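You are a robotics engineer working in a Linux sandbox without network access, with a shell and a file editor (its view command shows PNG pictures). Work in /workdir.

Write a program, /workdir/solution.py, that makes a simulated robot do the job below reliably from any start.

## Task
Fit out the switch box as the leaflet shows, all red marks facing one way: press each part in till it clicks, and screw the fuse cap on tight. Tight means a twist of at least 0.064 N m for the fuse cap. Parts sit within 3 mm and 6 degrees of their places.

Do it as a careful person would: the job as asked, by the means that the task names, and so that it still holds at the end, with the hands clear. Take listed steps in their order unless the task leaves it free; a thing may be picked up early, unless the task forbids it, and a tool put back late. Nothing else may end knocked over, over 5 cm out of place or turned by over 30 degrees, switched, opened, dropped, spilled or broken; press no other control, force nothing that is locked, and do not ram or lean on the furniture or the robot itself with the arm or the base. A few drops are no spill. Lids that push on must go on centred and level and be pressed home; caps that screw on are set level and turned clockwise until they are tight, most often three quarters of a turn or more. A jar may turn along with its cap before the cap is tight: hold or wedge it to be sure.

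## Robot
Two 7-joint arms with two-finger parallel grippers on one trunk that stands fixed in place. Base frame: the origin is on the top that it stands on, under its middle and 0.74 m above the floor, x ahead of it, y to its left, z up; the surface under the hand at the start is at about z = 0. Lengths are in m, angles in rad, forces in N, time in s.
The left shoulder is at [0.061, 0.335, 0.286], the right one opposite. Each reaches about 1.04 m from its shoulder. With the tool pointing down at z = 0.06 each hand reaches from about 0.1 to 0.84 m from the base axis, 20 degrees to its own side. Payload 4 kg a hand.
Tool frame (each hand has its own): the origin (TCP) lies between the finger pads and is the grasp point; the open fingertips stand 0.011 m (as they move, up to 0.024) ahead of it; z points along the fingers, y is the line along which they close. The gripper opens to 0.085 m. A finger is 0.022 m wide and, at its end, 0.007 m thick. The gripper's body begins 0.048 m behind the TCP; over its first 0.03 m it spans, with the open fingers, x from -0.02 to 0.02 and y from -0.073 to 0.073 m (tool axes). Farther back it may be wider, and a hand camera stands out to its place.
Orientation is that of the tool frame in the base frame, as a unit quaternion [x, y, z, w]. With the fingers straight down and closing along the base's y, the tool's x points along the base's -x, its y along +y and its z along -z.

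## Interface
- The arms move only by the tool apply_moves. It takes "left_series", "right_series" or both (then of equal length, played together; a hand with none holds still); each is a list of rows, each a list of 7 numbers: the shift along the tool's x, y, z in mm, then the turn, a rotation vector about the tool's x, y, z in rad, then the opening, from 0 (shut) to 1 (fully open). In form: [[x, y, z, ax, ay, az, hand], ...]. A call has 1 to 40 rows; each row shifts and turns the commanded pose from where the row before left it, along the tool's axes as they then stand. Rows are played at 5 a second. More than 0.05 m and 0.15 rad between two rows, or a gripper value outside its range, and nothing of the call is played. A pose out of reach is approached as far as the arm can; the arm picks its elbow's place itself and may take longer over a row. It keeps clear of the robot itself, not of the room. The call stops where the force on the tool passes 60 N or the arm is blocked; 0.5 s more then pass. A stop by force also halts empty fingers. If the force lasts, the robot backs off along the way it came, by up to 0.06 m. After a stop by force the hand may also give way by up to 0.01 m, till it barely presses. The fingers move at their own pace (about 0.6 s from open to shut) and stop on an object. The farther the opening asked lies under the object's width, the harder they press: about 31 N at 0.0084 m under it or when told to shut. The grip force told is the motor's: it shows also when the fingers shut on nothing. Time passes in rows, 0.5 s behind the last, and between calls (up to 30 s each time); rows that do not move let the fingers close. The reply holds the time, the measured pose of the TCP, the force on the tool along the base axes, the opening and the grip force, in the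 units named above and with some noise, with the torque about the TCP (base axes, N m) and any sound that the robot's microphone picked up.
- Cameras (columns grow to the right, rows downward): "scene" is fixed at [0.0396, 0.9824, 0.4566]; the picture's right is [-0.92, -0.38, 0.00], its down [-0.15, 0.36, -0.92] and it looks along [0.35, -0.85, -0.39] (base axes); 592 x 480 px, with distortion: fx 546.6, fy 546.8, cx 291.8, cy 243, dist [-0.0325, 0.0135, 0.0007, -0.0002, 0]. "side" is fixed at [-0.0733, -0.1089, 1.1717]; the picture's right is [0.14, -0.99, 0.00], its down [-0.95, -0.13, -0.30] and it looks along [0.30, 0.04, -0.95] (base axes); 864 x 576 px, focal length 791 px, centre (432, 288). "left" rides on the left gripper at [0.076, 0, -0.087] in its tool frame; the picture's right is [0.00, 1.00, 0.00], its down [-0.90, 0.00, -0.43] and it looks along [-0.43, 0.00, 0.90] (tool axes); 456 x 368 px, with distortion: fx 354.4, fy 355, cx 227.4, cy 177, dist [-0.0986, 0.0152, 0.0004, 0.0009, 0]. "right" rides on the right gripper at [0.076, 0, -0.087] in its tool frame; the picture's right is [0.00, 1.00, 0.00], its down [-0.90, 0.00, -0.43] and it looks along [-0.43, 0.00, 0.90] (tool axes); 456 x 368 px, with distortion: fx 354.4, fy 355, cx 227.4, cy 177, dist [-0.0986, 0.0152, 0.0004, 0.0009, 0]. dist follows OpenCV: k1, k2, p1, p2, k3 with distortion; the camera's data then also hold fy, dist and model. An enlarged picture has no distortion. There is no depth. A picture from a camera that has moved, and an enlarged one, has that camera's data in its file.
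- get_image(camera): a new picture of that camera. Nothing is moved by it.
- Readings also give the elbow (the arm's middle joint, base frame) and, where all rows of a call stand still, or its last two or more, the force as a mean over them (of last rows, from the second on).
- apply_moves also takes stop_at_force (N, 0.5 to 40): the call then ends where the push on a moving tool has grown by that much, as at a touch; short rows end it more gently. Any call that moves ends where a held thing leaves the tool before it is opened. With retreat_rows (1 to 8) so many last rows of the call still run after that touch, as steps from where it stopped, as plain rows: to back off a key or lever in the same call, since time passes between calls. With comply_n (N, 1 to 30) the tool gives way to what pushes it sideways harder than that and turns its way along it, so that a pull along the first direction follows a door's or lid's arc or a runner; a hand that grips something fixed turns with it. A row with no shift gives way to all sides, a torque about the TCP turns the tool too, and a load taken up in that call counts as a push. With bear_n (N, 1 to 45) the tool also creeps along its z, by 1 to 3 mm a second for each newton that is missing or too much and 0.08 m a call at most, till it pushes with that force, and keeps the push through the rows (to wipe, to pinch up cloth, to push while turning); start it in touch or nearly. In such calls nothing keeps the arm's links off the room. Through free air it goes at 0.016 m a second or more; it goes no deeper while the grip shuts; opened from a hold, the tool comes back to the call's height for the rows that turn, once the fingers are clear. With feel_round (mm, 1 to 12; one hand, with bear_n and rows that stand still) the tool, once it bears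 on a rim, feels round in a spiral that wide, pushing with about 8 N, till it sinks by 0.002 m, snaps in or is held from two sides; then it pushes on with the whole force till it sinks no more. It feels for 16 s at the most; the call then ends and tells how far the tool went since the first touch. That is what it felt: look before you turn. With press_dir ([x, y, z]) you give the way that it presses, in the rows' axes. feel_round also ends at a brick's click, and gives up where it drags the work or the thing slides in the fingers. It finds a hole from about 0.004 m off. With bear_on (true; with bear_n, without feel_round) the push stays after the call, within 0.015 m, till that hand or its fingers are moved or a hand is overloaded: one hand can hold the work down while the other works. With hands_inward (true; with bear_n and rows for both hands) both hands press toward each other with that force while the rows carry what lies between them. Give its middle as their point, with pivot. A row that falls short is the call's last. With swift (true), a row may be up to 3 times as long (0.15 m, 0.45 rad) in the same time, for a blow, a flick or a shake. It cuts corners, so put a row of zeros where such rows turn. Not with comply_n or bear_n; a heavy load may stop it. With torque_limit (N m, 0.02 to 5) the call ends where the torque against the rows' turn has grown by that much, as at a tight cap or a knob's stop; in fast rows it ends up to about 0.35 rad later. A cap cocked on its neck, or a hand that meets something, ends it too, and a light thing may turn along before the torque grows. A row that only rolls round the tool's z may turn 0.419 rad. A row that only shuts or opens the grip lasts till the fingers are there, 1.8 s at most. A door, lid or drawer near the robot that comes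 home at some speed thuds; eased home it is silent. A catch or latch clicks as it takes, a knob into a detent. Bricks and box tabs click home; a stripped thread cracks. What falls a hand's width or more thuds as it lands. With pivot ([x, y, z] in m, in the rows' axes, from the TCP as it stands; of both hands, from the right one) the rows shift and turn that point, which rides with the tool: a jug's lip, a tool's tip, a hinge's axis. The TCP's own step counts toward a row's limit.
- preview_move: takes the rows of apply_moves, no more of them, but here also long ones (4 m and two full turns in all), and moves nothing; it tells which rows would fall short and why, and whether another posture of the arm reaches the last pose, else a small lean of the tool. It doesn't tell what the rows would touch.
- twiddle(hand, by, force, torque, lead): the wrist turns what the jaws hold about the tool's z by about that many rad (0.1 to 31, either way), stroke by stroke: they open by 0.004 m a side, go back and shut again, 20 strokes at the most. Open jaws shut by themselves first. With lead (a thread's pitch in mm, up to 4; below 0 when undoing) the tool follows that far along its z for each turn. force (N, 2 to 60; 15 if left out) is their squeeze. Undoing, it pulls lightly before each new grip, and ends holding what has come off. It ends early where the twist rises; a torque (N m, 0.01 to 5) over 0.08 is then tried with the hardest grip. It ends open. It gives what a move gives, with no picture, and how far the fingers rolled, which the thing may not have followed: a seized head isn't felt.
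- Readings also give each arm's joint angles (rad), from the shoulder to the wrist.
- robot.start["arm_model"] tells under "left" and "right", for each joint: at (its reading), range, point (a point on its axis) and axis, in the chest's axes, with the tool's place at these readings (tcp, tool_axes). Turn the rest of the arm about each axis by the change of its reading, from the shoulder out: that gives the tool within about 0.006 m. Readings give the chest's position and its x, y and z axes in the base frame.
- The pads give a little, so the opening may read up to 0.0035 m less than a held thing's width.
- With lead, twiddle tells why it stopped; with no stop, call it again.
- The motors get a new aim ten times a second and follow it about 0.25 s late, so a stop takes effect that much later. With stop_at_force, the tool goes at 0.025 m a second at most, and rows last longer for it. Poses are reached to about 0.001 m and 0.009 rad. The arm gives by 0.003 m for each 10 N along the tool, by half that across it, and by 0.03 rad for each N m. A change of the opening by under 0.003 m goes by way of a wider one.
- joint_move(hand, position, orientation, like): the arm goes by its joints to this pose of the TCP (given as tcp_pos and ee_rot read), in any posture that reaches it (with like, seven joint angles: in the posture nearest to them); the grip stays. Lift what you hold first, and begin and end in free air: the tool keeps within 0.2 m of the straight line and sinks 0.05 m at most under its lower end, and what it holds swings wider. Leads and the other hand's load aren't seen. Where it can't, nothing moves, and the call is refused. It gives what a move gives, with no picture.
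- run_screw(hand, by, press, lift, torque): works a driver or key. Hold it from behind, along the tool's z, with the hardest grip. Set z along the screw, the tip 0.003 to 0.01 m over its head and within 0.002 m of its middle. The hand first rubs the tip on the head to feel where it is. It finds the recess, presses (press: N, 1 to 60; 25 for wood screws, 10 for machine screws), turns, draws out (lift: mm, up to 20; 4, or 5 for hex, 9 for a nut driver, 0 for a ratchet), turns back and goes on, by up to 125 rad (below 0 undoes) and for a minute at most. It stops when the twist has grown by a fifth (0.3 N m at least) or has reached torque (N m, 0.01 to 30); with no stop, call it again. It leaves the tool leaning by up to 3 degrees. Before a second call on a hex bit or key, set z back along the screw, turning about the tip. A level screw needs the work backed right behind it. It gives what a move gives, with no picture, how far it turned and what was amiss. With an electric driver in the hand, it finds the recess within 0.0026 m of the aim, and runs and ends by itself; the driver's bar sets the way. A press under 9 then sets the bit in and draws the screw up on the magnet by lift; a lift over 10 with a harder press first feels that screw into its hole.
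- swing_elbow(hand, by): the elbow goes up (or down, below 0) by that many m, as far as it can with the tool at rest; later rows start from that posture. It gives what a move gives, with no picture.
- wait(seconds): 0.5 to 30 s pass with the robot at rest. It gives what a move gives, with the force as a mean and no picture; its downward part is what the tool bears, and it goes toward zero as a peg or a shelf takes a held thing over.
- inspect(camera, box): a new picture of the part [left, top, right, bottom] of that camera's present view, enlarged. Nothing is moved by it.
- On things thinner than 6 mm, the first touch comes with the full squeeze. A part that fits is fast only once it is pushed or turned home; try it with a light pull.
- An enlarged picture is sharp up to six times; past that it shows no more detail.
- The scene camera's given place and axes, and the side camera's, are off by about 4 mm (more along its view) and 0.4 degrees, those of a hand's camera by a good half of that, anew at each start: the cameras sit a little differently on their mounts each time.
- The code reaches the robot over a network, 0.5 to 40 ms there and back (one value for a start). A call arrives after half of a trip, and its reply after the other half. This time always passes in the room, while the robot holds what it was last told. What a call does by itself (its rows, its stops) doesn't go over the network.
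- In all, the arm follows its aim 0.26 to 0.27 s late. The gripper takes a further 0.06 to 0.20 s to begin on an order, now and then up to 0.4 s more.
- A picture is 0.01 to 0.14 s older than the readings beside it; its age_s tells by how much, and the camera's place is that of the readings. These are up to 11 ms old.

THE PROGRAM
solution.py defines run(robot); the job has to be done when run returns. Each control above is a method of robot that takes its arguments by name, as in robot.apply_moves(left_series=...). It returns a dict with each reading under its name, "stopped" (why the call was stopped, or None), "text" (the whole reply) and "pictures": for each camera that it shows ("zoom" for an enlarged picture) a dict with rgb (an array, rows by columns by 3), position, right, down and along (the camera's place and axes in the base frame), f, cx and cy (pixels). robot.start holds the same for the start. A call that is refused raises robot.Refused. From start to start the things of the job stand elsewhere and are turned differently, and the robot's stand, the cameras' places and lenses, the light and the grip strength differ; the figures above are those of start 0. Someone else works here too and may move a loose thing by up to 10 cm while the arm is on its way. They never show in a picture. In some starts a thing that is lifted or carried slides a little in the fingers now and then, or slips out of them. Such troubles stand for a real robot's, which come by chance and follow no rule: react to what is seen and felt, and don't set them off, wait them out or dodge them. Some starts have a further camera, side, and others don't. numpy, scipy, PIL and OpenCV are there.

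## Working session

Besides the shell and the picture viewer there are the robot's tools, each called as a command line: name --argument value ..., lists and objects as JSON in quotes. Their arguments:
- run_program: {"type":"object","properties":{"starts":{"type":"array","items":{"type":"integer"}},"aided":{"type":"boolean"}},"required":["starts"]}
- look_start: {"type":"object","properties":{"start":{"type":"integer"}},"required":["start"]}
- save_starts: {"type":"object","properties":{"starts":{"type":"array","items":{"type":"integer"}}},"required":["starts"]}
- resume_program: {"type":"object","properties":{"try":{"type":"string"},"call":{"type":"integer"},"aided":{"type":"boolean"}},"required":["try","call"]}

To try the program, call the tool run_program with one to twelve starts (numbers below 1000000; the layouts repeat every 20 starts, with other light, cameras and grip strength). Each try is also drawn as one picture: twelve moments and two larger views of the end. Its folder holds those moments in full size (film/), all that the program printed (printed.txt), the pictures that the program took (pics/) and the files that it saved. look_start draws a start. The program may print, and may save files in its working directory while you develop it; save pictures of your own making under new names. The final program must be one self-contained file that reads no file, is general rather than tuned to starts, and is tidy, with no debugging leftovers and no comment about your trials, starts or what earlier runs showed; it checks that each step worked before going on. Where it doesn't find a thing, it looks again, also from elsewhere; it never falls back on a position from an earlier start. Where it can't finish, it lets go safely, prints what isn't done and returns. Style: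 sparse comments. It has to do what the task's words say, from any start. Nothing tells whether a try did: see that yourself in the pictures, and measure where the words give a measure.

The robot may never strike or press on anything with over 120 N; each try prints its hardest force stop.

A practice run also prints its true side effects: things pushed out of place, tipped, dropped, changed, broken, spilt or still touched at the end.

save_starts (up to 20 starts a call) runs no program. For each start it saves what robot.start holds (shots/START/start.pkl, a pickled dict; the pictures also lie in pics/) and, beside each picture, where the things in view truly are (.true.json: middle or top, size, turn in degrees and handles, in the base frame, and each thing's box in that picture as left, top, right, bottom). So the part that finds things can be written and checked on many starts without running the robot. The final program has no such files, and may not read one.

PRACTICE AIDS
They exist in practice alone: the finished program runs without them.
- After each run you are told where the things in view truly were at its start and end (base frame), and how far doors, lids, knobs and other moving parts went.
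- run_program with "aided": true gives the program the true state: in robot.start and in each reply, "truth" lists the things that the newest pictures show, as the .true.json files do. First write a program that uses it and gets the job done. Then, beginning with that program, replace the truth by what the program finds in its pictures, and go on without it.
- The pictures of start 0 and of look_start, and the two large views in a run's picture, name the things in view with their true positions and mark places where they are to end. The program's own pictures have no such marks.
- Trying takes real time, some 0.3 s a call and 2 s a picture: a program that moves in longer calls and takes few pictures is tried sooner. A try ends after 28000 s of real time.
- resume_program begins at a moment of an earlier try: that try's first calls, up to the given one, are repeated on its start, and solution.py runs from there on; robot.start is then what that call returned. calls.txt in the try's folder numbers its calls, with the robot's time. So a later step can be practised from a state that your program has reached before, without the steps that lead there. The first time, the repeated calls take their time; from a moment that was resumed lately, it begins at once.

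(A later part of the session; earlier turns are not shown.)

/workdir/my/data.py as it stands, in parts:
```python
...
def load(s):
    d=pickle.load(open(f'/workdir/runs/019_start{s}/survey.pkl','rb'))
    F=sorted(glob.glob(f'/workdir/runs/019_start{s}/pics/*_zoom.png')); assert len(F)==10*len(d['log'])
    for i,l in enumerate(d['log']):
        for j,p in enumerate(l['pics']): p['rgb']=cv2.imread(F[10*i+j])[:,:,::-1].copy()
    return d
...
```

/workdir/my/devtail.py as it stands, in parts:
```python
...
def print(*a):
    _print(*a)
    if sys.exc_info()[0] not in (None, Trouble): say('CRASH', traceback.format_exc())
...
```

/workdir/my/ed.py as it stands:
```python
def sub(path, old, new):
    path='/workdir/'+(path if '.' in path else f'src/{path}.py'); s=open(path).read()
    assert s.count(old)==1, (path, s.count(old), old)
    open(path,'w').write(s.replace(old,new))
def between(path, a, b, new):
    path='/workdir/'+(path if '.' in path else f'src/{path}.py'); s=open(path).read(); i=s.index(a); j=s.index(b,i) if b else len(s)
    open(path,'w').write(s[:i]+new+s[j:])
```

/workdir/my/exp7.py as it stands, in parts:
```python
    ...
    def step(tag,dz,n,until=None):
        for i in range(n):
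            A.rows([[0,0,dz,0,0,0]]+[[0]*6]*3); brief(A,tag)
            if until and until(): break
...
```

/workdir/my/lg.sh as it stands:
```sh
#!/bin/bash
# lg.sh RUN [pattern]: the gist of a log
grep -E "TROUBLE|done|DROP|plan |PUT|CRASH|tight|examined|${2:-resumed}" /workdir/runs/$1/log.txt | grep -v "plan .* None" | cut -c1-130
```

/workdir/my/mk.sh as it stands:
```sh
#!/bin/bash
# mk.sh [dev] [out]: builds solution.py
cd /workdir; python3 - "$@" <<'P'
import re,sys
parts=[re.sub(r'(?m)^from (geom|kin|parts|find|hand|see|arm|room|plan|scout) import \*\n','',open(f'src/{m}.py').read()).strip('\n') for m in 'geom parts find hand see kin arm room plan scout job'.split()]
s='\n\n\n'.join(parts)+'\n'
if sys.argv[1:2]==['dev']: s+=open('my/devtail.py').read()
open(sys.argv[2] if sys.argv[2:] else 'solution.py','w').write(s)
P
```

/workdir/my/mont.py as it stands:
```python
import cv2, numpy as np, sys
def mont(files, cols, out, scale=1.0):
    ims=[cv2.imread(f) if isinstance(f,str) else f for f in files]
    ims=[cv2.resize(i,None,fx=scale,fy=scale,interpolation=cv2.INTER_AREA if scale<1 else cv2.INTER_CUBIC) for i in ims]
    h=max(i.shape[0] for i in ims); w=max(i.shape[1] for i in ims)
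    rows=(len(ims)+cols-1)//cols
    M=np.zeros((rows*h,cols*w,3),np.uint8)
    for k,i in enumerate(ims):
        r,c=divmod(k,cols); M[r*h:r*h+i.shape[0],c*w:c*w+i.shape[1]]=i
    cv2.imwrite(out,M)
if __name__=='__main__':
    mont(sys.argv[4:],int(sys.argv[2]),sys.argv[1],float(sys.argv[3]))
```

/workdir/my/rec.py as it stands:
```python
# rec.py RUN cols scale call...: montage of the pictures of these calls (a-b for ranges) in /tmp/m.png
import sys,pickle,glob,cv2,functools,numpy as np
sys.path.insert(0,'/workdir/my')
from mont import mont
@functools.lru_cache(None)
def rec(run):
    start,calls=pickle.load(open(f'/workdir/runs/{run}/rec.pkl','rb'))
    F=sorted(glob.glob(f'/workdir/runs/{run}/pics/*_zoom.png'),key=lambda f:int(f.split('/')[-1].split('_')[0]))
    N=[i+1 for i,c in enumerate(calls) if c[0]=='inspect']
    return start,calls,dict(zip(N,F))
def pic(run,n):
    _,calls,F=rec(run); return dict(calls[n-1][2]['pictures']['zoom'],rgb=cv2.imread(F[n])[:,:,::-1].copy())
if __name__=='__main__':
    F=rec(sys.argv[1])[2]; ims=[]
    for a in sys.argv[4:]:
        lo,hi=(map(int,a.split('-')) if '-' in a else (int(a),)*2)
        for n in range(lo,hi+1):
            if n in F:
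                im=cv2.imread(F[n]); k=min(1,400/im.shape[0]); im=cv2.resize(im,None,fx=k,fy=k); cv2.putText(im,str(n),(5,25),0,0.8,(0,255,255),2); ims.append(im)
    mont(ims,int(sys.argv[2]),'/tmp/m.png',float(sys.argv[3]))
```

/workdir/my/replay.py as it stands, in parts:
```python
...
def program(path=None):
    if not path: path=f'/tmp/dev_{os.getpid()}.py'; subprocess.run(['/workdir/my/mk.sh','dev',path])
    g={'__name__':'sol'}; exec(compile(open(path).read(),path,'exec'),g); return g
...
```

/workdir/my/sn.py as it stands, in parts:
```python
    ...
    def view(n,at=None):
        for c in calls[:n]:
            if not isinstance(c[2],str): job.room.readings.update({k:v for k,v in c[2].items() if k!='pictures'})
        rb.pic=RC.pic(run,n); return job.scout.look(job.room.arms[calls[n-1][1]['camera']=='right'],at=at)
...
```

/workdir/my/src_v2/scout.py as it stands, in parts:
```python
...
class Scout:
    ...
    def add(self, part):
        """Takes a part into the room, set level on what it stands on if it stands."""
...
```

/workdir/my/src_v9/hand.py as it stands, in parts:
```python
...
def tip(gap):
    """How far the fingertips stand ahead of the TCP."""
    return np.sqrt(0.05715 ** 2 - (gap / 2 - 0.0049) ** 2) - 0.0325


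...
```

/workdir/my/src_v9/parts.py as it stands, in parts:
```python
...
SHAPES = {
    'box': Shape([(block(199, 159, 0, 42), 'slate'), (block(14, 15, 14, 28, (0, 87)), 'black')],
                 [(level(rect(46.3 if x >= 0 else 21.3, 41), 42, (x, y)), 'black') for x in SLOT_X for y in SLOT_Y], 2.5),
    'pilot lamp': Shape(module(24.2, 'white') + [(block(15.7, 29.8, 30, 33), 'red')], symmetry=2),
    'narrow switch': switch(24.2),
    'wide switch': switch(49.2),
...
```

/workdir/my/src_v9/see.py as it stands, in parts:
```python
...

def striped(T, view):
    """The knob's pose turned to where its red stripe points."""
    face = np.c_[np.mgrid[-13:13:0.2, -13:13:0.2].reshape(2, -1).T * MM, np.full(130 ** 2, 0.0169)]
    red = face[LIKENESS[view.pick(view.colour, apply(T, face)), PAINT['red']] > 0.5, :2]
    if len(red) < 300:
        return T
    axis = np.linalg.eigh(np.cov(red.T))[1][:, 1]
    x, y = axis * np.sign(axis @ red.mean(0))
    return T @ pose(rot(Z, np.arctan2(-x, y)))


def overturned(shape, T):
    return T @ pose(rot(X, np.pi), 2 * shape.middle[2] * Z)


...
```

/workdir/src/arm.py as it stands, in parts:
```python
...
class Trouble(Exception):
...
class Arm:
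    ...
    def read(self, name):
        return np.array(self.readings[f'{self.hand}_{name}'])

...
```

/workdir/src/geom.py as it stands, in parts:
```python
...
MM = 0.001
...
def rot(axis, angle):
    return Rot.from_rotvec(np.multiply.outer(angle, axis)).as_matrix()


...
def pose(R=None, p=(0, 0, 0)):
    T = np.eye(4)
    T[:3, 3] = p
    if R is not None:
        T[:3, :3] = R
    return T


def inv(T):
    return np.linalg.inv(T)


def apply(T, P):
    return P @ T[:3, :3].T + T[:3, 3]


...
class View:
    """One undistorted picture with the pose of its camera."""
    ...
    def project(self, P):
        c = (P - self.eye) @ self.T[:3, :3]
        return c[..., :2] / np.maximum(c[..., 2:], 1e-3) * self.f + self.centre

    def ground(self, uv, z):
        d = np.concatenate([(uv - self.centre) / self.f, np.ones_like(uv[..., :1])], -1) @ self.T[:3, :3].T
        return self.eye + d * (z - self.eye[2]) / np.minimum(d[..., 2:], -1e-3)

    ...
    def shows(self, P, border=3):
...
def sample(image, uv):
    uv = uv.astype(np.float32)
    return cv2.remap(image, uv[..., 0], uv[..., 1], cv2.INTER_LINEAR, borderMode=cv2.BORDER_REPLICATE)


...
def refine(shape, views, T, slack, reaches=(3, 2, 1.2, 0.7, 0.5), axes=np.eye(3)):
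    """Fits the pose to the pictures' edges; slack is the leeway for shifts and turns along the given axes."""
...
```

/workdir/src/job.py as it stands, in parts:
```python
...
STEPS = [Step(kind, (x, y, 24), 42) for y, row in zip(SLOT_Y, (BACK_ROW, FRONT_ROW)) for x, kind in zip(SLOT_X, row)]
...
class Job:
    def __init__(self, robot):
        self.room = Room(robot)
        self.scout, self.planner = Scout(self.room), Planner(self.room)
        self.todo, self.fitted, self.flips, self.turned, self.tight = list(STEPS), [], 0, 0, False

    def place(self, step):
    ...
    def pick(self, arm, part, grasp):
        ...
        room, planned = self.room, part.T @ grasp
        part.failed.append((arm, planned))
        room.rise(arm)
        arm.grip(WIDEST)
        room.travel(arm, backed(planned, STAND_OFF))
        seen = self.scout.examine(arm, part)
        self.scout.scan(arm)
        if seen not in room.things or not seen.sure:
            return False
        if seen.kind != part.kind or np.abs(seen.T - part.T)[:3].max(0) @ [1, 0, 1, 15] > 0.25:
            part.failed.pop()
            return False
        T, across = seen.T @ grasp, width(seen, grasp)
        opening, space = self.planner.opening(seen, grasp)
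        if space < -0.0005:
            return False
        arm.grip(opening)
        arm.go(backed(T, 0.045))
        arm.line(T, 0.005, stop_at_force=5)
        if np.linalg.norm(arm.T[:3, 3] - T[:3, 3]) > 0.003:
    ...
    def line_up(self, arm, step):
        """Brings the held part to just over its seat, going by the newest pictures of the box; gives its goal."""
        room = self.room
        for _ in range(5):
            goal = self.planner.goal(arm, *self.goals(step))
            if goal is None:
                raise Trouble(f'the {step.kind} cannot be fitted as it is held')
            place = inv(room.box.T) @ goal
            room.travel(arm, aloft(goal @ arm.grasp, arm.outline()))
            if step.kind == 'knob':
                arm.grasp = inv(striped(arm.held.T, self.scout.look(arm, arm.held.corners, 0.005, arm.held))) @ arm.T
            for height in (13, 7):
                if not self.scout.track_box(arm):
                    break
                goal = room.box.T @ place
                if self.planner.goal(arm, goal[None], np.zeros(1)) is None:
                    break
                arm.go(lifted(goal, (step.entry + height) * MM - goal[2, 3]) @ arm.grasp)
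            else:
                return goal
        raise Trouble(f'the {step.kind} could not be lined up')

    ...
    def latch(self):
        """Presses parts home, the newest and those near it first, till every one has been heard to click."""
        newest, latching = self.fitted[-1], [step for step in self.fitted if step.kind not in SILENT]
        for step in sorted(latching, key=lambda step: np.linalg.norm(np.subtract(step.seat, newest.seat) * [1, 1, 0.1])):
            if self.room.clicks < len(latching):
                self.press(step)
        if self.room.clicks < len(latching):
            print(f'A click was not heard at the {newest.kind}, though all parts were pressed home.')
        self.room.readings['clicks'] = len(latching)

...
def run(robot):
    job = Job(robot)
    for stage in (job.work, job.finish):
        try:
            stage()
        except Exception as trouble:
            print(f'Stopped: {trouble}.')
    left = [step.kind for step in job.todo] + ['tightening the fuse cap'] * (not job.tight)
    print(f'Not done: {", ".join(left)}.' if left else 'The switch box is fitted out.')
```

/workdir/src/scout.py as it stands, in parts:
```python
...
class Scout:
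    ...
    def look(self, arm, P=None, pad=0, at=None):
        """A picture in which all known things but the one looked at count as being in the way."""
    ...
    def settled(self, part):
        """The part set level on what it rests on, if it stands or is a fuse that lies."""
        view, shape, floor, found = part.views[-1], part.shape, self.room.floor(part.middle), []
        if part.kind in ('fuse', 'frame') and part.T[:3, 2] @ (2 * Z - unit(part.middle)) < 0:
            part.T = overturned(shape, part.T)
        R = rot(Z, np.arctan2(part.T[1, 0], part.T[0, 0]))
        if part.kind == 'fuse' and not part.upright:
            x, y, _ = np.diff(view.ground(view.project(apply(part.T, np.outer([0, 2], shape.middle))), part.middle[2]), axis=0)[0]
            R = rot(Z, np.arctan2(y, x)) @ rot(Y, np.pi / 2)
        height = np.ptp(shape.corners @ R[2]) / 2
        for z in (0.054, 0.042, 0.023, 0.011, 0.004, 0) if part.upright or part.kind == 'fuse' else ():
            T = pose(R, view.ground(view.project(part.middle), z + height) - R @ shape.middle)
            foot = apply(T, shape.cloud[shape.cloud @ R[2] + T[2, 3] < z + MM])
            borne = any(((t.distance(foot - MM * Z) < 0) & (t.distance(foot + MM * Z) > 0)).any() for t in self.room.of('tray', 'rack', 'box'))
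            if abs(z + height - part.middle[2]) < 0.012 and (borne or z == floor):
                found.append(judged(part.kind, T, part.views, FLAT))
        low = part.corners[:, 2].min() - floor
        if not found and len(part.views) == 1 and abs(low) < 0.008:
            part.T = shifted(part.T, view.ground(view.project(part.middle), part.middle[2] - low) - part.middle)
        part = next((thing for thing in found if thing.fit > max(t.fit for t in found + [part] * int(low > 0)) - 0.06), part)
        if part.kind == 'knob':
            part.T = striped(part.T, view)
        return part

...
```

View /tmp/m.png

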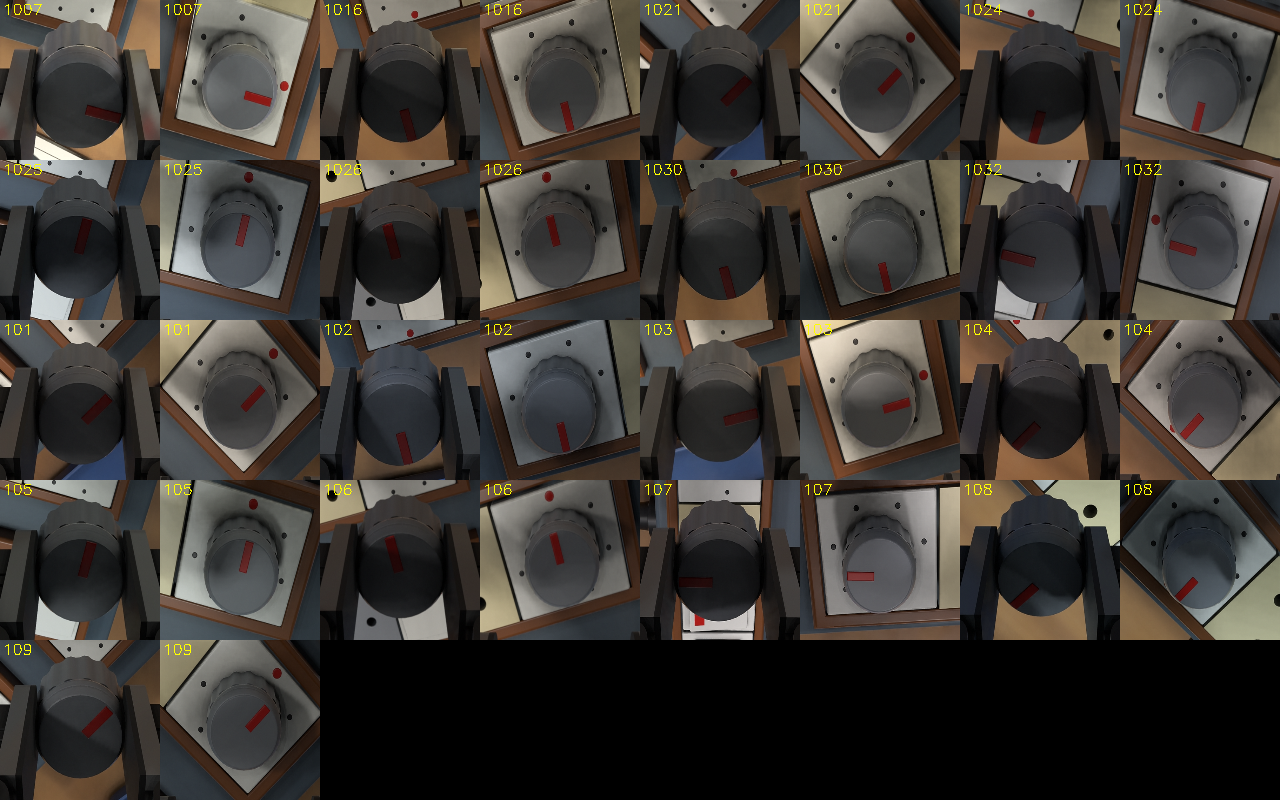

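```bash
cd /workdir/my; export OMP_NUM_THREADS=1 OPENBLAS_NUM_THREADS=1; python3 - <<'E'
from ed import *
between('see','def striped(','def overturned','''def stripe(T, view):
    """The angle by which the red stripe of the knob at T is turned; 0 if no stripe shows."""
    face = np.dstack(np.mgrid[-12.4:12.5:0.2, -12.4:12.5:0.2]) * MM
    radius = np.linalg.norm(face, axis=2)
    redness = np.log(sample(view.rgb, view.project(apply(T, np.dstack([face, np.full(radius.shape, 0.0169)])))) + 12) @ [1, -0.5, -0.5]
    plain, most = np.percentile(redness[radius < 0.009], [50, 98])
    _, label = cv2.connectedComponents(np.uint8((redness > (plain + most) / 2) & (radius < 0.0124)))
    red = face[label == 1 + np.argmax(np.bincount(label[radius < 0.009], minlength=2)[1:])]
    if most < plain + 0.15 or len(red) < 300:
        return 0
    spreads, axes = np.linalg.eigh(np.cov(red.T))
    x, y = axes[:, 1] * np.sign(axes[:, 1] @ red.mean(0))
    return np.arctan2(-x, y) * (spreads[1] > 5 * spreads[0])


''')
sub('scout','''            part.T = striped(part.T, view)
''','''            part.T = part.T @ pose(rot(Z, stripe(part.T, view)))
''')
sub('job','''                arm.grasp = inv(striped(arm.held.T, self.scout.look(arm, arm.held.corners, 0.005, arm.held))) @ arm.T
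''','''                turn = stripe(arm.held.T, self.scout.look(arm, arm.held.corners, 0.005, arm.held))
                if abs(turn) > 0.3:
                    raise Trouble('the knob is not held as thought')
                arm.grasp = pose(rot(Z, -turn)) @ arm.grasp
''')
E
cat > t86.py <<'E'
from replay import *
import rec as RC
g=program(); globals().update({k:v for k,v in g.items() if k[0]!='_' and k!='print'})
np.set_printoptions(precision=1,suppress=True,linewidth=200)
knob=SHAPES['knob']; rng=np.random.default_rng(0)
for run,n1,n2 in pickle.load(open('/tmp/knobs.pkl','rb')):
    out=[]
    calls=RC.rec(run)[1]; hand=calls[n1-1][1]['camera']
    r=[c[2] for c in calls[:n1] if not isinstance(c[2],str) and hand+'_tcp_pos' in c[2]][-1]
    Tt=pose(Rot.from_quat(r[hand+'_ee_rot']).as_matrix(),r[hand+'_tcp_pos'])
    for n in (n1,n2):
        v=View(RC.pic(run,n))
        c=v.eye+v.T[:3,:3]@np.r_[(v.size/2-v.centre)/v.f,1]*0.1
        if n==n1: z=Tt[2,3]-tip(0.03)+0.0045-0.0095
        else: z=0.054
        p=v.ground(v.size/2.0,z+0.008)-0.008*Z
        T=refine(knob,[v],pose(p=p),(0.004,0.004,0.002,1e-4,1e-4,1e-4),(4,3,2,1,0.5))
        a=[np.degrees(stripe(T@pose(p=np.r_[rng.normal(0,0.0012,2),0]*(k>0)),v)) for k in range(12)]
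        out.append(f'{a[0]:7.1f} dev {np.abs((np.array(a)-a[0]+180)%360-180).max():.1f}')
    print(run,*out); RC.rec.cache_clear()
E
python3 t86.py
```

```text
033_start1007    15.1 dev 0.6    14.2 dev 0.4
034_start1016   150.0 dev 150.0   150.1 dev 0.6
035_start1021   -89.3 dev 0.3   -88.5 dev 0.3
035_start1024    76.2 dev 0.6    76.7 dev 0.4
035_start1025   -85.6 dev 0.4   -87.6 dev 87.6
035_start1026   -41.5 dev 0.3   -41.1 dev 1.0
035_start1030  -179.1 dev 179.1  -178.4 dev 1.0
035_start1032   -94.9 dev 1.3   -96.3 dev 0.6
036_start101   -87.4 dev 0.9   -87.6 dev 1.2
036_start102  -177.4 dev 1.1  -176.5 dev 1.2
036_start103   -91.8 dev 1.5   -92.5 dev 0.5
036_start104    76.1 dev 76.1    74.8 dev 0.5
036_start105   -87.0 dev 0.4   -86.7 dev 1.2
036_start106   -40.6 dev 0.4   -41.4 dev 0.3
036_start107    13.1 dev 0.7   -80.6 dev 0.8
036_start108   -85.3 dev 0.6   -85.9 dev 0.7
036_start109   -83.2 dev 1.2   -84.5 dev 0.8
```

```bash
cd /workdir/my; python3 - <<'E'
from ed import *
sub('job','''        self.todo, self.fitted, self.flips, self.turned, self.tight = list(STEPS), [], 0, 0, False
''','''        self.todo, self.fitted, self.flaws = list(STEPS), [], []
        self.flips, self.turned, self.tight = 0, 0, False
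''')
sub('job','''            print(f'A click was not heard at the {newest.kind}, though all parts were pressed home.')
''','''            self.flaws.append(f'making the {newest.kind} click')
''')
sub('job','''            return False
        solids, marks =''','''            return False
        if step.kind == 'knob' and abs(stripe(T, view)) > np.radians(6):
            self.flaws.append('setting the knob to its mark')
        solids, marks =''')
sub('job',"left = [step.kind for step in job.todo] + [","left = job.flaws + [step.kind for step in job.todo] + [")
E
./lg.sh 036_start102 | sed -n '/frame/,/done fuse (/p' | cut -c1-150 | head -70
```

```text
  48  122.7 examined frame -> [-0.1  0.7  0.1] [-0.   0.  -0.1]
  52  125.0 examined frame -> [0.2 0.8 0.1] [-0.   0.  -0.2]
  55  132.7 examined frame -> [-0.2  0.  -0. ] [0. 0. 0.]
  84  174.5 examined fuse holder -> [-0.1 -0.  -0. ] [ 0.  -0.  -0.1]
  88  184.1 examined fuse holder -> [-0.1 -0.  -0.1] [ 0. -0.  0.]
 106  228.7 examined adaptor -> [ 0.3  0.4 -0. ] [-0.   0.   0.4]
 107  228.7 plan direct left cost 0.0 lean 0 goal [366.5 -16.   23.6]
 109  234.6 examined pilot lamp -> [-0.7  0.5  0. ] [ 0.  0. -0.]
 130  266.5 done pilot lamp (-62.5, 42, 24) clicks 1
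 130  266.5 plan STAGE right cost 1.8 lean 16 goal [140.  60.   0.]
 134  282.4 examined narrow switch -> [ 0.3 -0.1 -0. ] [-0.   0.  -0.2]
 141  291.4 PUT narrow switch [140.  60.   0.] yaw 180.0 tilt 0.0
 147  308.3 plan direct right cost 0.1 lean 0 goal [340.9 -16.8  23.6]
 150  314.9 examined narrow switch -> [-0.   0.6 -0.2] [-0.  -0.1  0.1]
 154  322.4 examined narrow switch -> [-0.3 -0.2  0. ] [-0.   0.   0.2]
 155  322.4 plan direct right cost 0.6 lean 8 goal [340.9 -16.8  23.6]
 157  331.6 examined narrow switch -> [ 1.4  1.5 -0. ] [-0.  0. -0.]
 177  358.3 done narrow switch (-37.5, 42, 24) clicks 2
 177  358.3 plan direct left cost 0.4 lean 0 goal [304.8 -18.5  23.6]
 180  365.8 examined three-pin socket -> [ 0.2 -1.  -0. ] [ 0. -0. -0.]
 202  398.9 done three-pin socket (0, 42, 24) clicks 3
 202  398.9 plan direct left cost 0.1 lean 0 goal [253.9 -19.8  23.7]
 205  409.9 examined fan regulator -> [ 0.1 -0.4 -0. ] [ 0.  -0.  -0.3]
 224  439.9 done fan regulator (50, 42, 24) clicks 4
 224  439.9 plan direct left cost 0.3 lean 0 goal [363.5  68.2  23.7]
 227  447.2 examined fuse holder -> [-0.1 -0.   0. ] [ 0.   0.  -0.3]
 231  456.5 examined fuse holder -> [-0.   9.  37.6] [151.5   1.8   4. ]
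 235  465.8 examined fuse holder -> [ -1.7 -11.   36.8] [-151.5   -1.9   -4.1]
 245  483.8 examined fuse holder -> [ 4.5  4.3 32.8] [26.6  0.2 -1.8]
 248  495.0 examined fuse holder -> GONE
 257  508.1 examined fuse holder -> GONE
 295  610.6 examined fuse holder -> GONE
 303  633.7 examined two-pin socket -> [ 0.  -0.5  0. ] [ 0.  -0.  -0.1]
 307  640.5 examined knob -> [ 0.1  0.7 -0. ] [ 0.  -0.  -0.1]
 311  646.7 examined wide switch -> [-1.1 -0.6 -0. ] [-0.  -0.  -0.1]
 316  653.9 examined fuse cap -> [ 0.5 -0.2  0. ] [-0.   0.   0.1]
 319  659.8 examined narrow switch -> [-0.3  0.2 -0. ] [ 0. -0.  0.]
 322  664.4 examined frame -> [ 0.1 -1.   0. ] [-0.  -0.   0.1]
 326  669.9 examined adaptor -> [-1.  -0.3 -0. ] [ 0. -0. -0.]
 330  677.8 examined fuse -> [-0.8  0.1  0. ] [ 0. -0.  0.]
 336  686.5 examined night lamp -> [-0.7 -0.2 -0. ] [-0.   0.  -0.4]
 342  693.8 examined frame -> [-1.9  3.2 -7. ] [-0.   0.  -0.2]
 350  707.2 examined fuse holder -> [-0.1 -0.1  0. ] [-0.   0.  -0.2]
 353  715.3 examined fuse holder -> [-0.  -0.1 -0. ] [ 0.  -0.   0.1]
 354  715.3 plan direct right cost 0.1 lean 0 goal [362.6  68.2  23.7]
 356  720.1 examined fuse holder -> [-0.1 -0.   0. ] [ 0.  0. -0.]
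 376  749.5 done fuse holder (-62.5, -42, 24) clicks 5
 376  749.5 plan direct right cost 0.2 lean 0 goal [338.4  66.6  23.6]
 379  754.9 examined narrow switch -> [0.2 0.1 0. ] [ 0.   0.  -0.2]
 400  781.8 done narrow switch (-37.5, -42, 24) clicks 6
 400  781.8 plan direct right cost 0.1 lean 0 goal [301.9  65.1  23.6]
 403  789.4 examined two-pin socket -> [-0.3 -0.   0. ] [-0.  -0.   0.1]
 422  814.7 done two-pin socket (0, -42, 24) clicks 7
 422  814.7 plan direct left cost 0.4 lean 0 goal [250.9  62.6  23.5]
 425  825.5 examined wide switch -> [ 0.5  1.  -0. ] [-0.   0.  -0.2]
 445  855.5 done wide switch (50, -42, 24) clicks 8
 445  855.5 plan direct left cost 0.1 lean 0 goal [304.4 -20.4  41.6]
 450  863.5 examined frame -> [ 2.  -4.1  7. ] [0.  0.  0.3]
 459  885.1 TROUBLE the frame slipped out of the fingers
 464  890.3 plan direct left cost 0.1 lean 0 goal [304.4 -20.4  41.6]
 468  896.2 examined frame -> [ 3.  -0.7 -3.1] [3.8 0.7 0.9]
 511  955.7 TROUBLE the frame did not click in
 511  955.7 PUT frame [ 340.1 -202.1   11. ] yaw 120.8 tilt 0.0
 522  975.8 examined frame -> [-2.8  2.9  3.2] [-1.9 -1.4  0.8]
 525  983.7 examined frame -> [-1.2 -2.1  6.3] [ 0.5 -3.3 -1.3]
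 526  983.7 plan STAGE right cost 6.5 lean 45 goal [340.  283.5  68.7]
 531 1003.3 examined frame -> [ 0.  -0.  -0.1] [ 0.  0. -0.]
 538 1016.2 PUT frame [340.  283.5  68.7] yaw 90.0 tilt 135.0
 541 1022.6 TROUBLE joint_move refused: it found no way there; nothing moved
 553 1056.3 examined frame -> [25.2 -0.9 65.6] [   0.8 -135.3   -0.6]
```

```bash
cd /workdir/my; sed -n '/== night lamp/,$p' ../runs/036_start105/log.txt | cut -c1-170 | grep -v "  apply" | head -70
```

```text
 518  927.3 == night lamp
 518  927.3 plan direct right cost 4.0 lean 60 goal [365.6  55.7  38.7]
 518  927.3 plan STAGE right cost 4.0 lean 45 goal [220.  60.   0.]
 522  941.7 see night lamp mid [258.5 -80.   21.2] yaw 77.7 tilt 84.5 fit 0.81 v1 
 522  941.7 see night lamp mid [258.7 -83.7  19.5] yaw 169.3 tilt 90.4 fit 0.78 v3 SURE
 522  941.7 examined night lamp -> [-0.2  6.5  0.7] [ 7.9 -3.4 28.2]
 523  941.7 pick False gap 85.1
 524  945.0 == night lamp
 524  945.0 plan direct right cost 2.9 lean 60 goal [365.6  55.7  38.7]
 527  948.7 see night lamp mid [259.5 -82.4  20.3] yaw -169.1 tilt 90.7 fit 0.88 v1 
 527  948.7 see night lamp mid [258.9 -83.9  19.1] yaw 170.8 tilt 90.1 fit 0.86 v3 SURE
 527  948.7 examined night lamp -> [ 0.6 -0.7 -0.1] [-0.7 -0.3 -1.8]
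 534  959.8 pick True gap 33.6
 537  969.0 box [2.1 0.2 0. ] [-0.   0.  -0.1] sup 0.59 1319
 539  970.9 box [ 1.3  1.1 -0.1] [-0.  -0.   0.6] sup 0.69 1676
 539  970.9 TROUBLE the night lamp cannot be fitted as it is held
 540  972.7 PUT night lamp [ 247.6 -112.3   19.1] yaw 170.8 tilt 90.1
 541  972.7 REFUSED joint_move it found no way there; nothing moved
 541  972.7 TROUBLE joint_move refused: it found no way there; nothing moved
 542  972.7 REFUSED joint_move it found no way there; nothing moved
 542  972.7 TROUBLE joint_move refused: it found no way there; nothing moved
 543  972.7 REFUSED joint_move it found no way there; nothing moved
 543  972.7 TROUBLE joint_move refused: it found no way there; nothing moved
 550  992.8 == night lamp
 553  997.7 visit right [258.1 -84.4  19.2] 0.25
 554  997.7 see night lamp mid [258.4 -84.6  20.1] yaw -141.7 tilt 90.7 fit 0.89 v1 
 554  997.7 examined night lamp -> [-1.2 -0.4 -0.1] [-0.1  0.4  0.1]
 556 1003.6 visit right [258.4 -84.6  20.1] 0.25
 557 1003.6 see night lamp mid [258.6 -84.2  20.1] yaw -113.5 tilt 92.5 fit 0.90 v1 
 557 1003.6 see night lamp mid [258.5 -84.4  20.1] yaw -159.7 tilt 90.9 fit 0.86 v2 SURE
 557 1003.6 examined night lamp -> [-0.1 -0.2  0.2] [-0.3  0.2  0.6]
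 558 1003.6 plan direct right cost 3.9 lean 60 goal [367.2  51.9  38.7]
 558 1003.6 plan STAGE left cost 3.7 lean 60 goal [140. -60.   0.]
 561 1015.6 see night lamp mid [259.  -83.4  20.1] yaw -151.1 tilt 90.3 fit 0.87 v1 
 561 1015.6 see night lamp mid [258.6 -84.   19.3] yaw -128.1 tilt 92.2 fit 0.86 v3 SURE
 561 1015.6 examined night lamp -> [ 0.1 -0.   0.5] [-0.1  1.3 -0.3]
 568 1026.0 pick True gap 33.9
 571 1034.6 box [-0.3 -0.6  0. ] [0.  0.  0.4] sup 0.65 1232
 571 1034.6 TROUBLE the night lamp cannot be fitted as it is held
 571 1034.6 PUT night lamp [ 247.5 -112.4   20.5] yaw -128.1 tilt 92.2
 578 1054.5 == night lamp
 580 1058.3 visit right [257.7 -83.1  19.2] 0.25
 581 1058.3 see night lamp mid [258.  -84.2  20.1] yaw -148.5 tilt 90.4 fit 0.88 v1 
 581 1058.3 examined night lamp -> [ 0.1 -0.5 -0.9] [ 0.2 -1.8 -0.2]
 583 1063.9 visit right [258.  -84.2  20.1] 0.25
 584 1063.9 see night lamp mid [258.2 -83.8  20.2] yaw -115.1 tilt 92.4 fit 0.90 v1 
 584 1063.9 see night lamp mid [258.  -84.1  19.9] yaw -173.6 tilt 90.4 fit 0.86 v2 SURE
 584 1063.9 examined night lamp -> [ 0.2 -0.1  0.1] [-0.2  0.   0.5]
 585 1063.9 plan direct None
 585 1063.9 plan STAGE left cost 3.7 lean 60 goal [140. -60.   0.]
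 589 1078.0 see night lamp mid [258.3 -83.3  20.4] yaw -25.3 tilt 90.1 fit 0.85 v1 
 589 1078.0 see night lamp mid [257.7 -84.2  19.3] yaw 60.4 tilt 89.2 fit 0.85 v3 SURE
 589 1078.0 examined night lamp -> [ 1.3  0.4 -0.2] [ 0.3 -1.2 -1. ]
 596 1087.8 pick True gap 33.8
 596 1087.8 PUT night lamp [140. -60.   0.] yaw 180.0 tilt 0.0
 597 1087.8 REFUSED joint_move it found no way there; nothing moved
 597 1087.8 TROUBLE joint_move refused: it found no way there; nothing moved
 604 1111.5 == night lamp
 604 1111.5 plan direct left cost 0.1 lean 0 goal [366.6  51.9  38.7]
 608 1121.1 see night lamp mid [141.6 -59.5  30.5] yaw -0.4 tilt 0.0 fit 0.82 v1 SURE
 608 1121.1 examined night lamp -> [-1.6 -0.6  0.1] [-0.   0.1 -0.5]
 615 1129.8 pick True gap 39.9
 617 1133.4 box [-1.7 -0.3 -0.1] [ 0.  -0.  -0.8] sup 0.62 3726
 619 1135.1 box [-1.3  0.  -0.1] [-0.   0.  -0.1] sup 0.81 2991
 620 1136.4 over [-0.1 -0.  22.4] [ 0.2  0.1 -0.1] true -
 623 1143.0 in True True [0.3 0.  0.8] [ 0.  -0.2  0.4]
 628 1147.8 seated True [ 0.5 -0.8 -0.1] [-0.1  0.  -0.1] fit 0.80
 628 1147.8 done night lamp (0, -42, 38) clicks 13
 629 1153.0 end cpu 122 rss 549 /workdir/runs/036_start105
```

```bash
cd /workdir/my; awk '$1>=445 && $1<=760' ../runs/036_start102/log.txt | grep -E "TROUBLE|done|plan |PUT|in (True|False)|over|examined|pick|heard|seated" | grep -v "plan .* None" | cut -c1-175
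```

```text
 445  855.5 seated True [ 0.6 -0.2 -0.8] [ 0.2  0.2 -0.6] fit 0.92
 445  855.5 done wide switch (50, -42, 24) clicks 8
 445  855.5 plan direct left cost 0.1 lean 0 goal [304.4 -20.4  41.6]
 450  863.5 examined frame -> [ 2.  -4.1  7. ] [0.  0.  0.3]
 457  881.7 pick True gap 58.8
 459  885.1    joint l  [ 345.4 -194.6  152.6] F [0.6, -0.3, 1.0] gap 0.0438 heard: thud / stopped (left hand): the held thing left the tool; the commanded pose is now the mea
 459  885.1 TROUBLE the frame slipped out of the fingers
 464  890.3 plan direct left cost 0.1 lean 0 goal [304.4 -20.4  41.6]
 468  896.2 examined frame -> [ 3.  -0.7 -3.1] [3.8 0.7 0.9]
 475  905.5 pick True gap 59.3
 481  912.1 over [-0.1  0.  19.3] [-0. -0.  0.] true -
 486  922.2 in True False [-1.   1.8  4. ] [ 0.6 -0.5  0.1]
 493  928.1 over [-0.4 -0.  19.2] [ 0.1 -0.1  0.1] true -
 498  938.3 in True False [-0.6 -1.  -0.4] [ 0.8 -1.7 -0.1]
 505  944.2 over [ 0.6  0.4 19.3] [-0.  -0.1 -0.2] true -
 510  954.4 in True False [-1.8 -0.9 -3.3] [0.1 3.7 0.3]
 511  955.7 TROUBLE the frame did not click in
 511  955.7 PUT frame [ 340.1 -202.1   11. ] yaw 120.8 tilt 0.0
 522  975.8 examined frame -> [-2.8  2.9  3.2] [-1.9 -1.4  0.8]
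 525  983.7 examined frame -> [-1.2 -2.1  6.3] [ 0.5 -3.3 -1.3]
 526  983.7 plan STAGE right cost 6.5 lean 45 goal [340.  283.5  68.7]
 531 1003.3 examined frame -> [ 0.  -0.  -0.1] [ 0.  0. -0.]
 538 1016.2 pick True gap 58.7
 538 1016.2 PUT frame [340.  283.5  68.7] yaw 90.0 tilt 135.0
 541 1022.6 TROUBLE joint_move refused: it found no way there; nothing moved
 553 1056.3 examined frame -> [25.2 -0.9 65.6] [   0.8 -135.3   -0.6]
 554 1056.3 plan direct right cost 0.4 lean 0 goal [304.4 -19.6  41.6]
 558 1065.7 examined frame -> [ 2.   1.7 -0. ] [-0.   0.   0.1]
 565 1075.0 TROUBLE the frame slipped out of the fingers
 569 1078.5 plan direct right cost 1.2 lean 0 goal [304.4 -19.6  41.6]
 572 1081.9 examined frame -> [1.2 1.1 5. ] [-0.   0.  -0.1]
 579 1095.0 pick True gap 59.3
 584 1104.8 over [-0.2  0.  19.4] [-0.   0.  -0.1] true -
 589 1115.0 in True False [-0.3  0.4 -3.4] [ 0.1 -1.  -0.3]
 595 1119.8 over [ 0.1  0.2 19.1] [ 0.1 -0.  -0.1] true -
 597 1124.7    apply r {'bear_n': 7} [299.6  65.4  63.2] F [-0.7, -0.4, 5.8] gap 0.059 heard: snap
 597 1124.7 in True True [-0.7 -0.2 -3.2] [-0.  -0.3  0. ]
 602 1129.1 seated True [-0.2  0.7 -0.6] [ 0.2  0.  -0. ] fit 0.98
 602 1129.1 done frame (0, -42, 42) clicks 9
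 602 1129.1 plan direct right cost 0.1 lean 0 goal [304.9 -18.3  41.6]
 606 1136.3 examined frame -> [-0.5  1.  -0. ] [-0.   0.   0.6]
 613 1145.2 pick True gap 59.0
 618 1152.1 over [ 0.2 -0.3 18.8] [-0.1 -0.1 -0.2] true -
 623 1162.3 in True False [ 0.4 -0.6 -1. ] [ 0.1  0.6 -0.2]
 629 1166.7 over [-0.2  0.1 19. ] [ 0.2 -0.1 -0.1] true -
 634 1176.9 in True False [-0.8 -0.2 -1.2] [ 0.   0.5 -0.1]
 640 1181.3 over [ 0.1  0.1 19.6] [ 0.1 -0.2 -0.1] true -
 645 1191.5 in True False [-0.4 -0.6 -1.4] [-0.1  0.4 -0.1]
 646 1192.6 TROUBLE the frame did not click in
 646 1192.6 PUT frame [340.6 255.8   4. ] yaw -90.1 tilt 0.0
 652 1208.2 plan STAGE right cost 1.2 lean 0 goal [340. 280.   4.]
 656 1223.0 examined frame -> [-0.8  0.4  1.8] [ 0.1 -0.2 -0.3]
 663 1232.1 pick True gap 59.1
 663 1232.1 PUT frame [340. 280.   4.] yaw 45.0 tilt 0.0
 669 1250.0 plan STAGE right cost 7.2 lean 30 goal [340.  284.3  79.6]
 673 1259.8 examined frame -> [ 0.3 -0.5 -0. ] [ 0.1 -0.   0.3]
 674 1259.8 pick False gap 84.7
 677 1268.2 examined frame -> [ 0.4 -0.2 -0. ] [ 0.   0.  -0.2]
 678 1268.2 plan STAGE left cost 7.7 lean 30 goal [ 35.7 160.   75.6]
 683 1286.0 examined frame -> [-2.3  0.5  0. ] [-0.  -0.   0.6]
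 690 1301.8 pick True gap 59.1
 690 1301.8 PUT frame [ 35.7 160.   75.6] yaw -0.0 tilt 120.0
 700 1327.0 examined frame -> [-44.5  -1.8  73.9] [ -0.8 126.    0.5]
 703 1338.5 examined frame -> [-2.4  3.8  0.4] [ 0.6 -6.   0.4]
 706 1352.4 examined frame -> [ 0.  -0.5  0. ] [-0.   0.  -0.4]
 707 1352.4 plan direct right cost 0.4 lean 0 goal [304.5 -18.8  41.4]
 712 1374.5 examined frame -> [-0.1  0.1  0. ] [-0. -0. -0.]
 719 1393.1 pick True gap 59.1
 724 1398.3 over [-0.2  0.6 19.2] [ 0.1 -0.   0.2] true -
 729 1408.5 in True False [ 0.9  0.3 -2.7] [-0.  -0.6  0.1]
 730 1409.7    apply r  [301.1 -21.1 135.6] F [-0.1, 0.4, 0.6] gap 0.0591 heard: pop
 735 1413.0 over [-0.  -0.1 19.7] [-0.1  0.1 -0.1] true -
 740 1423.2 in True False [-0.5  0.2 -3.2] [-0.  -0.2 -0. ]
 746 1427.6 over [-0.   0.3 19.4] [-0.  -0.2 -0.1] true -
 751 1437.8 in True False [-0.7 -0.1 -3.2] [-0. -0.  0.]
 756 1443.0 seated True [0.8 0.5 0.3] [-0.2  0.8  0.1] fit 0.97
 756 1443.0 done frame (0, 42, 42) clicks 8
```

```bash
cd /workdir/my; awk '$1>=718 && $1<=800' ../runs/036_start102/log.txt | grep -E "TROUBLE|done|PRESS|heard" | cut -c1-175; cat ../runs/036_start102/printed.txt; awk '$1>=613 && $1<=646' ../runs/036_start102/log.txt | cut -c1-175 | head -24; export OMP_NUM_THREADS=1; python3 rec.py 036_start102 4 0.8 602 606 615-617 720-723 756
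```

```text
 730 1409.7    apply r  [301.1 -21.1 135.6] F [-0.1, 0.4, 0.6] gap 0.0591 heard: pop
 756 1443.0 done frame (0, 42, 42) clicks 8
 756 1443.0 PRESS frame
 762 1451.1    apply r {'stop_at_force': 4} [305.  -18.2  73.1] F [-0.6, -0.5, -0.1] gap 0.0507 heard: snap / stopped in row 16 (right hand): the force on the tool changed by 
 763 1452.2 PRESS three-pin socket
 773 1466.8 PRESS narrow switch
 782 1480.7 PRESS fan regulator
 786 1487.1    apply r {'stop_at_force': 4} [254.7 -22.3  77.3] F [0.5, 0.8, 0.0] gap 0.0368 heard: snap / stopped in row 16 (right hand): the force on the tool changed by as 
Trying again: the frame slipped out of the fingers.
Trying again: the frame did not click in.
Trying again: the frame slipped out of the fingers.
Trying again: the frame did not click in.
The switch box is fitted out.
 957 1822.7 end cpu 231 rss 605 /workdir/runs/036_start102
 613 1145.2 pick True gap 59.0
 615 1149.7 box [-0.2  0.4 -0.1] [0.  0.  0.1] sup 0.73 3144
 617 1151.1 box [ 0.3 -0.3  0. ] [-0.  0. -0.] sup 0.84 1921
 618 1152.1 over [ 0.2 -0.3 18.8] [-0.1 -0.1 -0.2] true -
 619 1153.6    apply r {'stop_at_force': 3} [302.8 -18.7  78.9] F [0.0, 1.2, -0.2] gap 0.059 
 620 1157.0    apply r {'bear_n': 7} [302.3 -18.2  65.6] F [-0.4, -0.2, 6.3] gap 0.059 
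 621 1158.8    apply r {'bear_n': 12} [302.4 -18.1  65.5] F [-0.4, -0.6, 11.3] gap 0.059 
 622 1160.5    apply r {'bear_n': 18} [302.3 -18.1  65.4] F [0.6, -0.4, 17.1] gap 0.059 
 623 1162.3    apply r {'bear_n': 25} [302.4 -17.9  64.3] F [0.4, -1.5, 22.7] gap 0.059 
 623 1162.3 in True False [ 0.4 -0.6 -1. ] [ 0.1  0.6 -0.2]
 626 1164.3 box [ 0.   0.3 -0.1] [ 0.   0.  -0.1] sup 0.73 3272
 628 1165.7 box [ 0.2 -0.6  0. ] [-0.  0. -0.] sup 0.82 1934
 629 1166.7 over [-0.2  0.1 19. ] [ 0.2 -0.1 -0.1] true -
 630 1168.3    apply r {'stop_at_force': 3} [303.  -18.5  79.3] F [-0.5, -0.3, 0.2] gap 0.059 
 631 1171.6    apply r {'bear_n': 7} [303.3 -18.   64.5] F [1.3, -0.6, 6.0] gap 0.059 
 632 1173.4    apply r {'bear_n': 12} [303.3 -18.   64.5] F [-0.1, -0.6, 11.0] gap 0.059 
 633 1175.1    apply r {'bear_n': 18} [303.3 -18.   64.5] F [-0.1, -1.5, 16.7] gap 0.059 
 634 1176.9    apply r {'bear_n': 25} [303.4 -18.   64.1] F [-0.4, -2.2, 24.9] gap 0.059 
 634 1176.9 in True False [-0.8 -0.2 -1.2] [ 0.   0.5 -0.1]
 637 1178.9 box [-0.   0.6 -0.1] [ 0.  0. -0.] sup 0.75 3161
 639 1180.3 box [0.2 0.  0. ] [-0.   0.   0.1] sup 0.80 1930
 640 1181.3 over [ 0.1  0.1 19.6] [ 0.1 -0.2 -0.1] true -
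 641 1182.8    apply r {'stop_at_force': 3} [303.1 -18.6  79.4] F [0.0, -0.2, 0.4] gap 0.059 
 642 1186.2    apply r {'bear_n': 7} [302.8 -18.3  64.1] F [0.3, -0.5, 5.3] gap 0.059 
```

View /tmp/m.png

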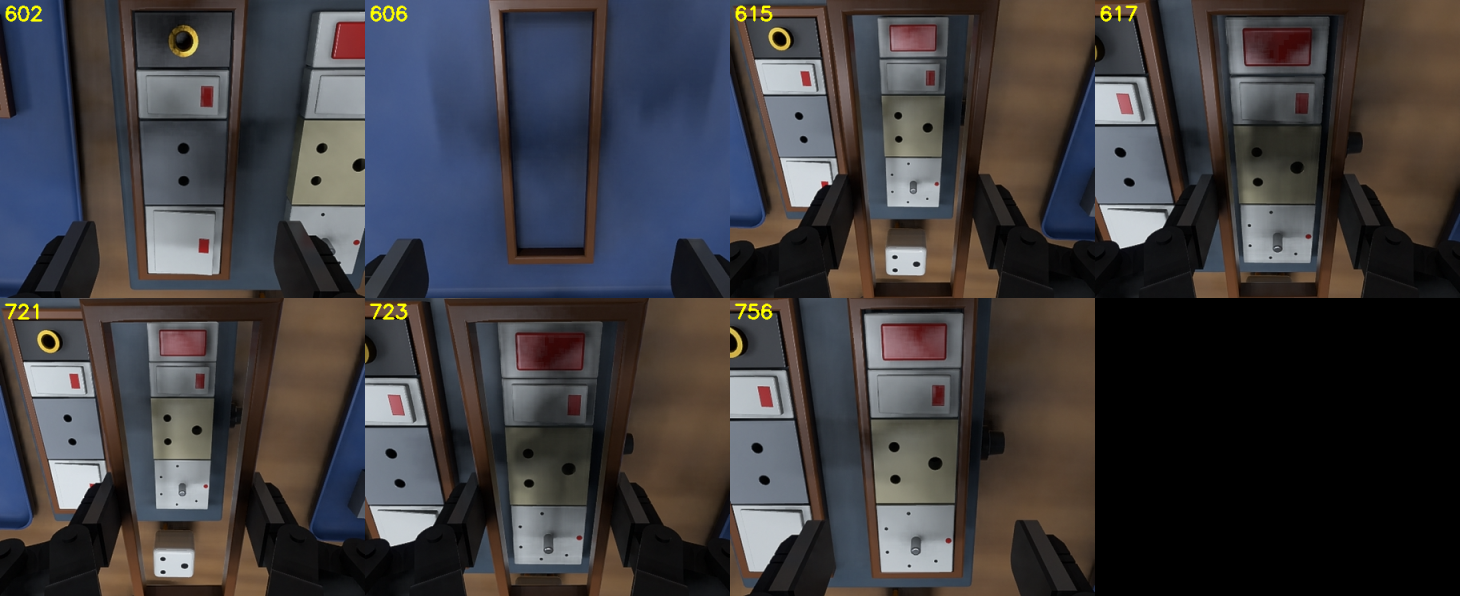

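```bash
cd /workdir; my/mk.sh x /tmp/plain.py; python3 - <<'E'
import ast,re,collections
s=open('/tmp/plain.py').read(); t=ast.parse(s)
words=collections.Counter(re.findall(r'[A-Za-z_]\w*',s))
defs=set()
for n in ast.walk(t):
    if isinstance(n,(ast.FunctionDef,ast.ClassDef)): defs.add(n.name)
    if isinstance(n,ast.Name) and isinstance(n.ctx,ast.Store): defs.add(n.id)
    if isinstance(n,ast.Attribute) and isinstance(n.ctx,ast.Store): defs.add(n.attr)
    if isinstance(n,ast.alias): defs.add(n.asname or n.name)
print('once',[d for d in defs if words[d]<2])
for f in ast.walk(t):
    if isinstance(f,ast.FunctionDef):
        st={n.id for n in ast.walk(f) if isinstance(n,ast.Name) and isinstance(n.ctx,ast.Store)}|{a.arg for a in f.args.args}
        ld={n.id for n in ast.walk(f) if isinstance(n,ast.Name) and isinstance(n.ctx,ast.Load)}
        u=st-ld-{'_','self'}
        if u: print(f.name,u)
L=s.split('\n'); print(len(L),[(n,sum(len(l)>n for l in L)) for n in (120,130,140,150)])
print(sum(l.strip().startswith('#') for l in L),'comment lines')
E
cat src/kin.py
```

```text
once ['run']
1999 [(120, 107), (130, 46), (140, 15), (150, 1)]
13 comment lines
from geom import *


class Chain:
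    """Kinematics of one arm, for many postures at once."""

    def __init__(self, model, chest):
        self.range = np.array(model['range'])
        self.axis, self.point = np.array(model['axis'], float), np.array(model['point']) + chest
        self.axis /= np.linalg.norm(self.axis, axis=1)[:, None]
        self.tool = pose(Rot.from_matrix(np.array(model['tool_axes']).T).as_matrix(), np.array(model['tcp']) + chest)
        links = self.links(-np.array([model['at']]))[0]
        self.point = np.einsum('jab,jb->ja', links[:, :3, :3], self.point) + links[:, :3, 3]
        self.axis = np.einsum('jab,jb->ja', links[:, :3, :3], self.axis)
        self.tool = links[6] @ self.tool
        self.sign = np.sign(self.axis[:, 1] + self.axis[:, 2])
        self.shoulder = np.r_[self.point[0, :2], self.point[1, 2]]
        self.upper, self.fore, self.hand = np.diff([*self.point[[1, 3, 5], 2], self.tool[2, 3]])

    def links(self, q):
        out, T = np.empty((len(q), 7, 4, 4)), np.eye(4)
        for j in range(7):
            E = np.tile(np.eye(4), (len(q), 1, 1))
            E[:, :3, :3] = rot(self.axis[j], q[:, j])
            E[:, :3, 3] = self.point[j] - E[:, :3, :3] @ self.point[j]
            out[:, j] = T = T @ E
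        return out

    def solve(self, T, margin=0.04):
        """Elbow-up postures for tool poses T, and which of them keep the margin from the joints' limits."""
        w = T[:, :3, 3] - self.hand * T[:, :3, 2] - self.shoulder
        d = np.linalg.norm(w, axis=1)
        a, b = self.upper, self.fore
        q = np.zeros((len(T), 7))
        q[:, 0] = np.arctan2(w[:, 1], w[:, 0])
        q[:, 3] = np.arccos(np.clip((d * d - a * a - b * b) / (2 * a * b), -0.9, 0.99))
        q[:, 1] = np.arccos(w[:, 2] / d) - np.arctan2(b * np.sin(q[:, 3]), a + b * np.cos(q[:, 3]))
        W = (rot(Z, q[:, 0]) @ rot(Y, q[:, 1] + q[:, 3])).transpose(0, 2, 1) @ T[:, :3, :3] @ self.tool[:3, :3].T
        q[:, 4] = np.arctan(W[:, 1, 2] / (W[:, 0, 2] + 1e-12))
        W = rot(Z, -q[:, 4]) @ W
        q[:, 5] = np.arctan2(W[:, 0, 2], W[:, 2, 2])
        q[:, 6] = np.arctan2(W[:, 1, 0], W[:, 1, 1])
        q *= self.sign
        for _ in range(5):
            L = self.links(q)
            now = L[:, 6] @ self.tool
            err = np.c_[T[:, :3, 3] - now[:, :3, 3],
                        0.3 * Rot.from_matrix(T[:, :3, :3] @ now[:, :3, :3].transpose(0, 2, 1)).as_rotvec()]
            ax = np.einsum('njab,jb->nja', L[:, :, :3, :3], self.axis)
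            pt = np.einsum('njab,jb->nja', L[:, :, :3, :3], self.point) + L[:, :, :3, 3]
            J = np.concatenate([np.cross(ax, now[:, None, :3, 3] - pt), 0.3 * ax], 2)
            q += (J @ np.linalg.solve(J.transpose(0, 2, 1) @ J + 1e-5 * np.eye(6), err[..., None]))[..., 0]
        q[:, 6] = (q[:, 6] + np.pi) % (2 * np.pi) - np.pi
        ok = (np.linalg.norm(err, axis=1) < 1e-3) & (q > self.range[:, 0] + margin).all(1) & (q < self.range[:, 1] - margin).all(1)
        return q, ok
```

```bash
cd /workdir; rm -rf my/src_v10; cp -r src my/src_v10; my/mk.sh dev; python3 -c "exec(open('solution.py').read())" && echo ok; du -sh runs; df -h /workdir | tail -1
```

```text
ok
2.7G	runs
/dev/vda        252G  4.4G   77G   6% /
```

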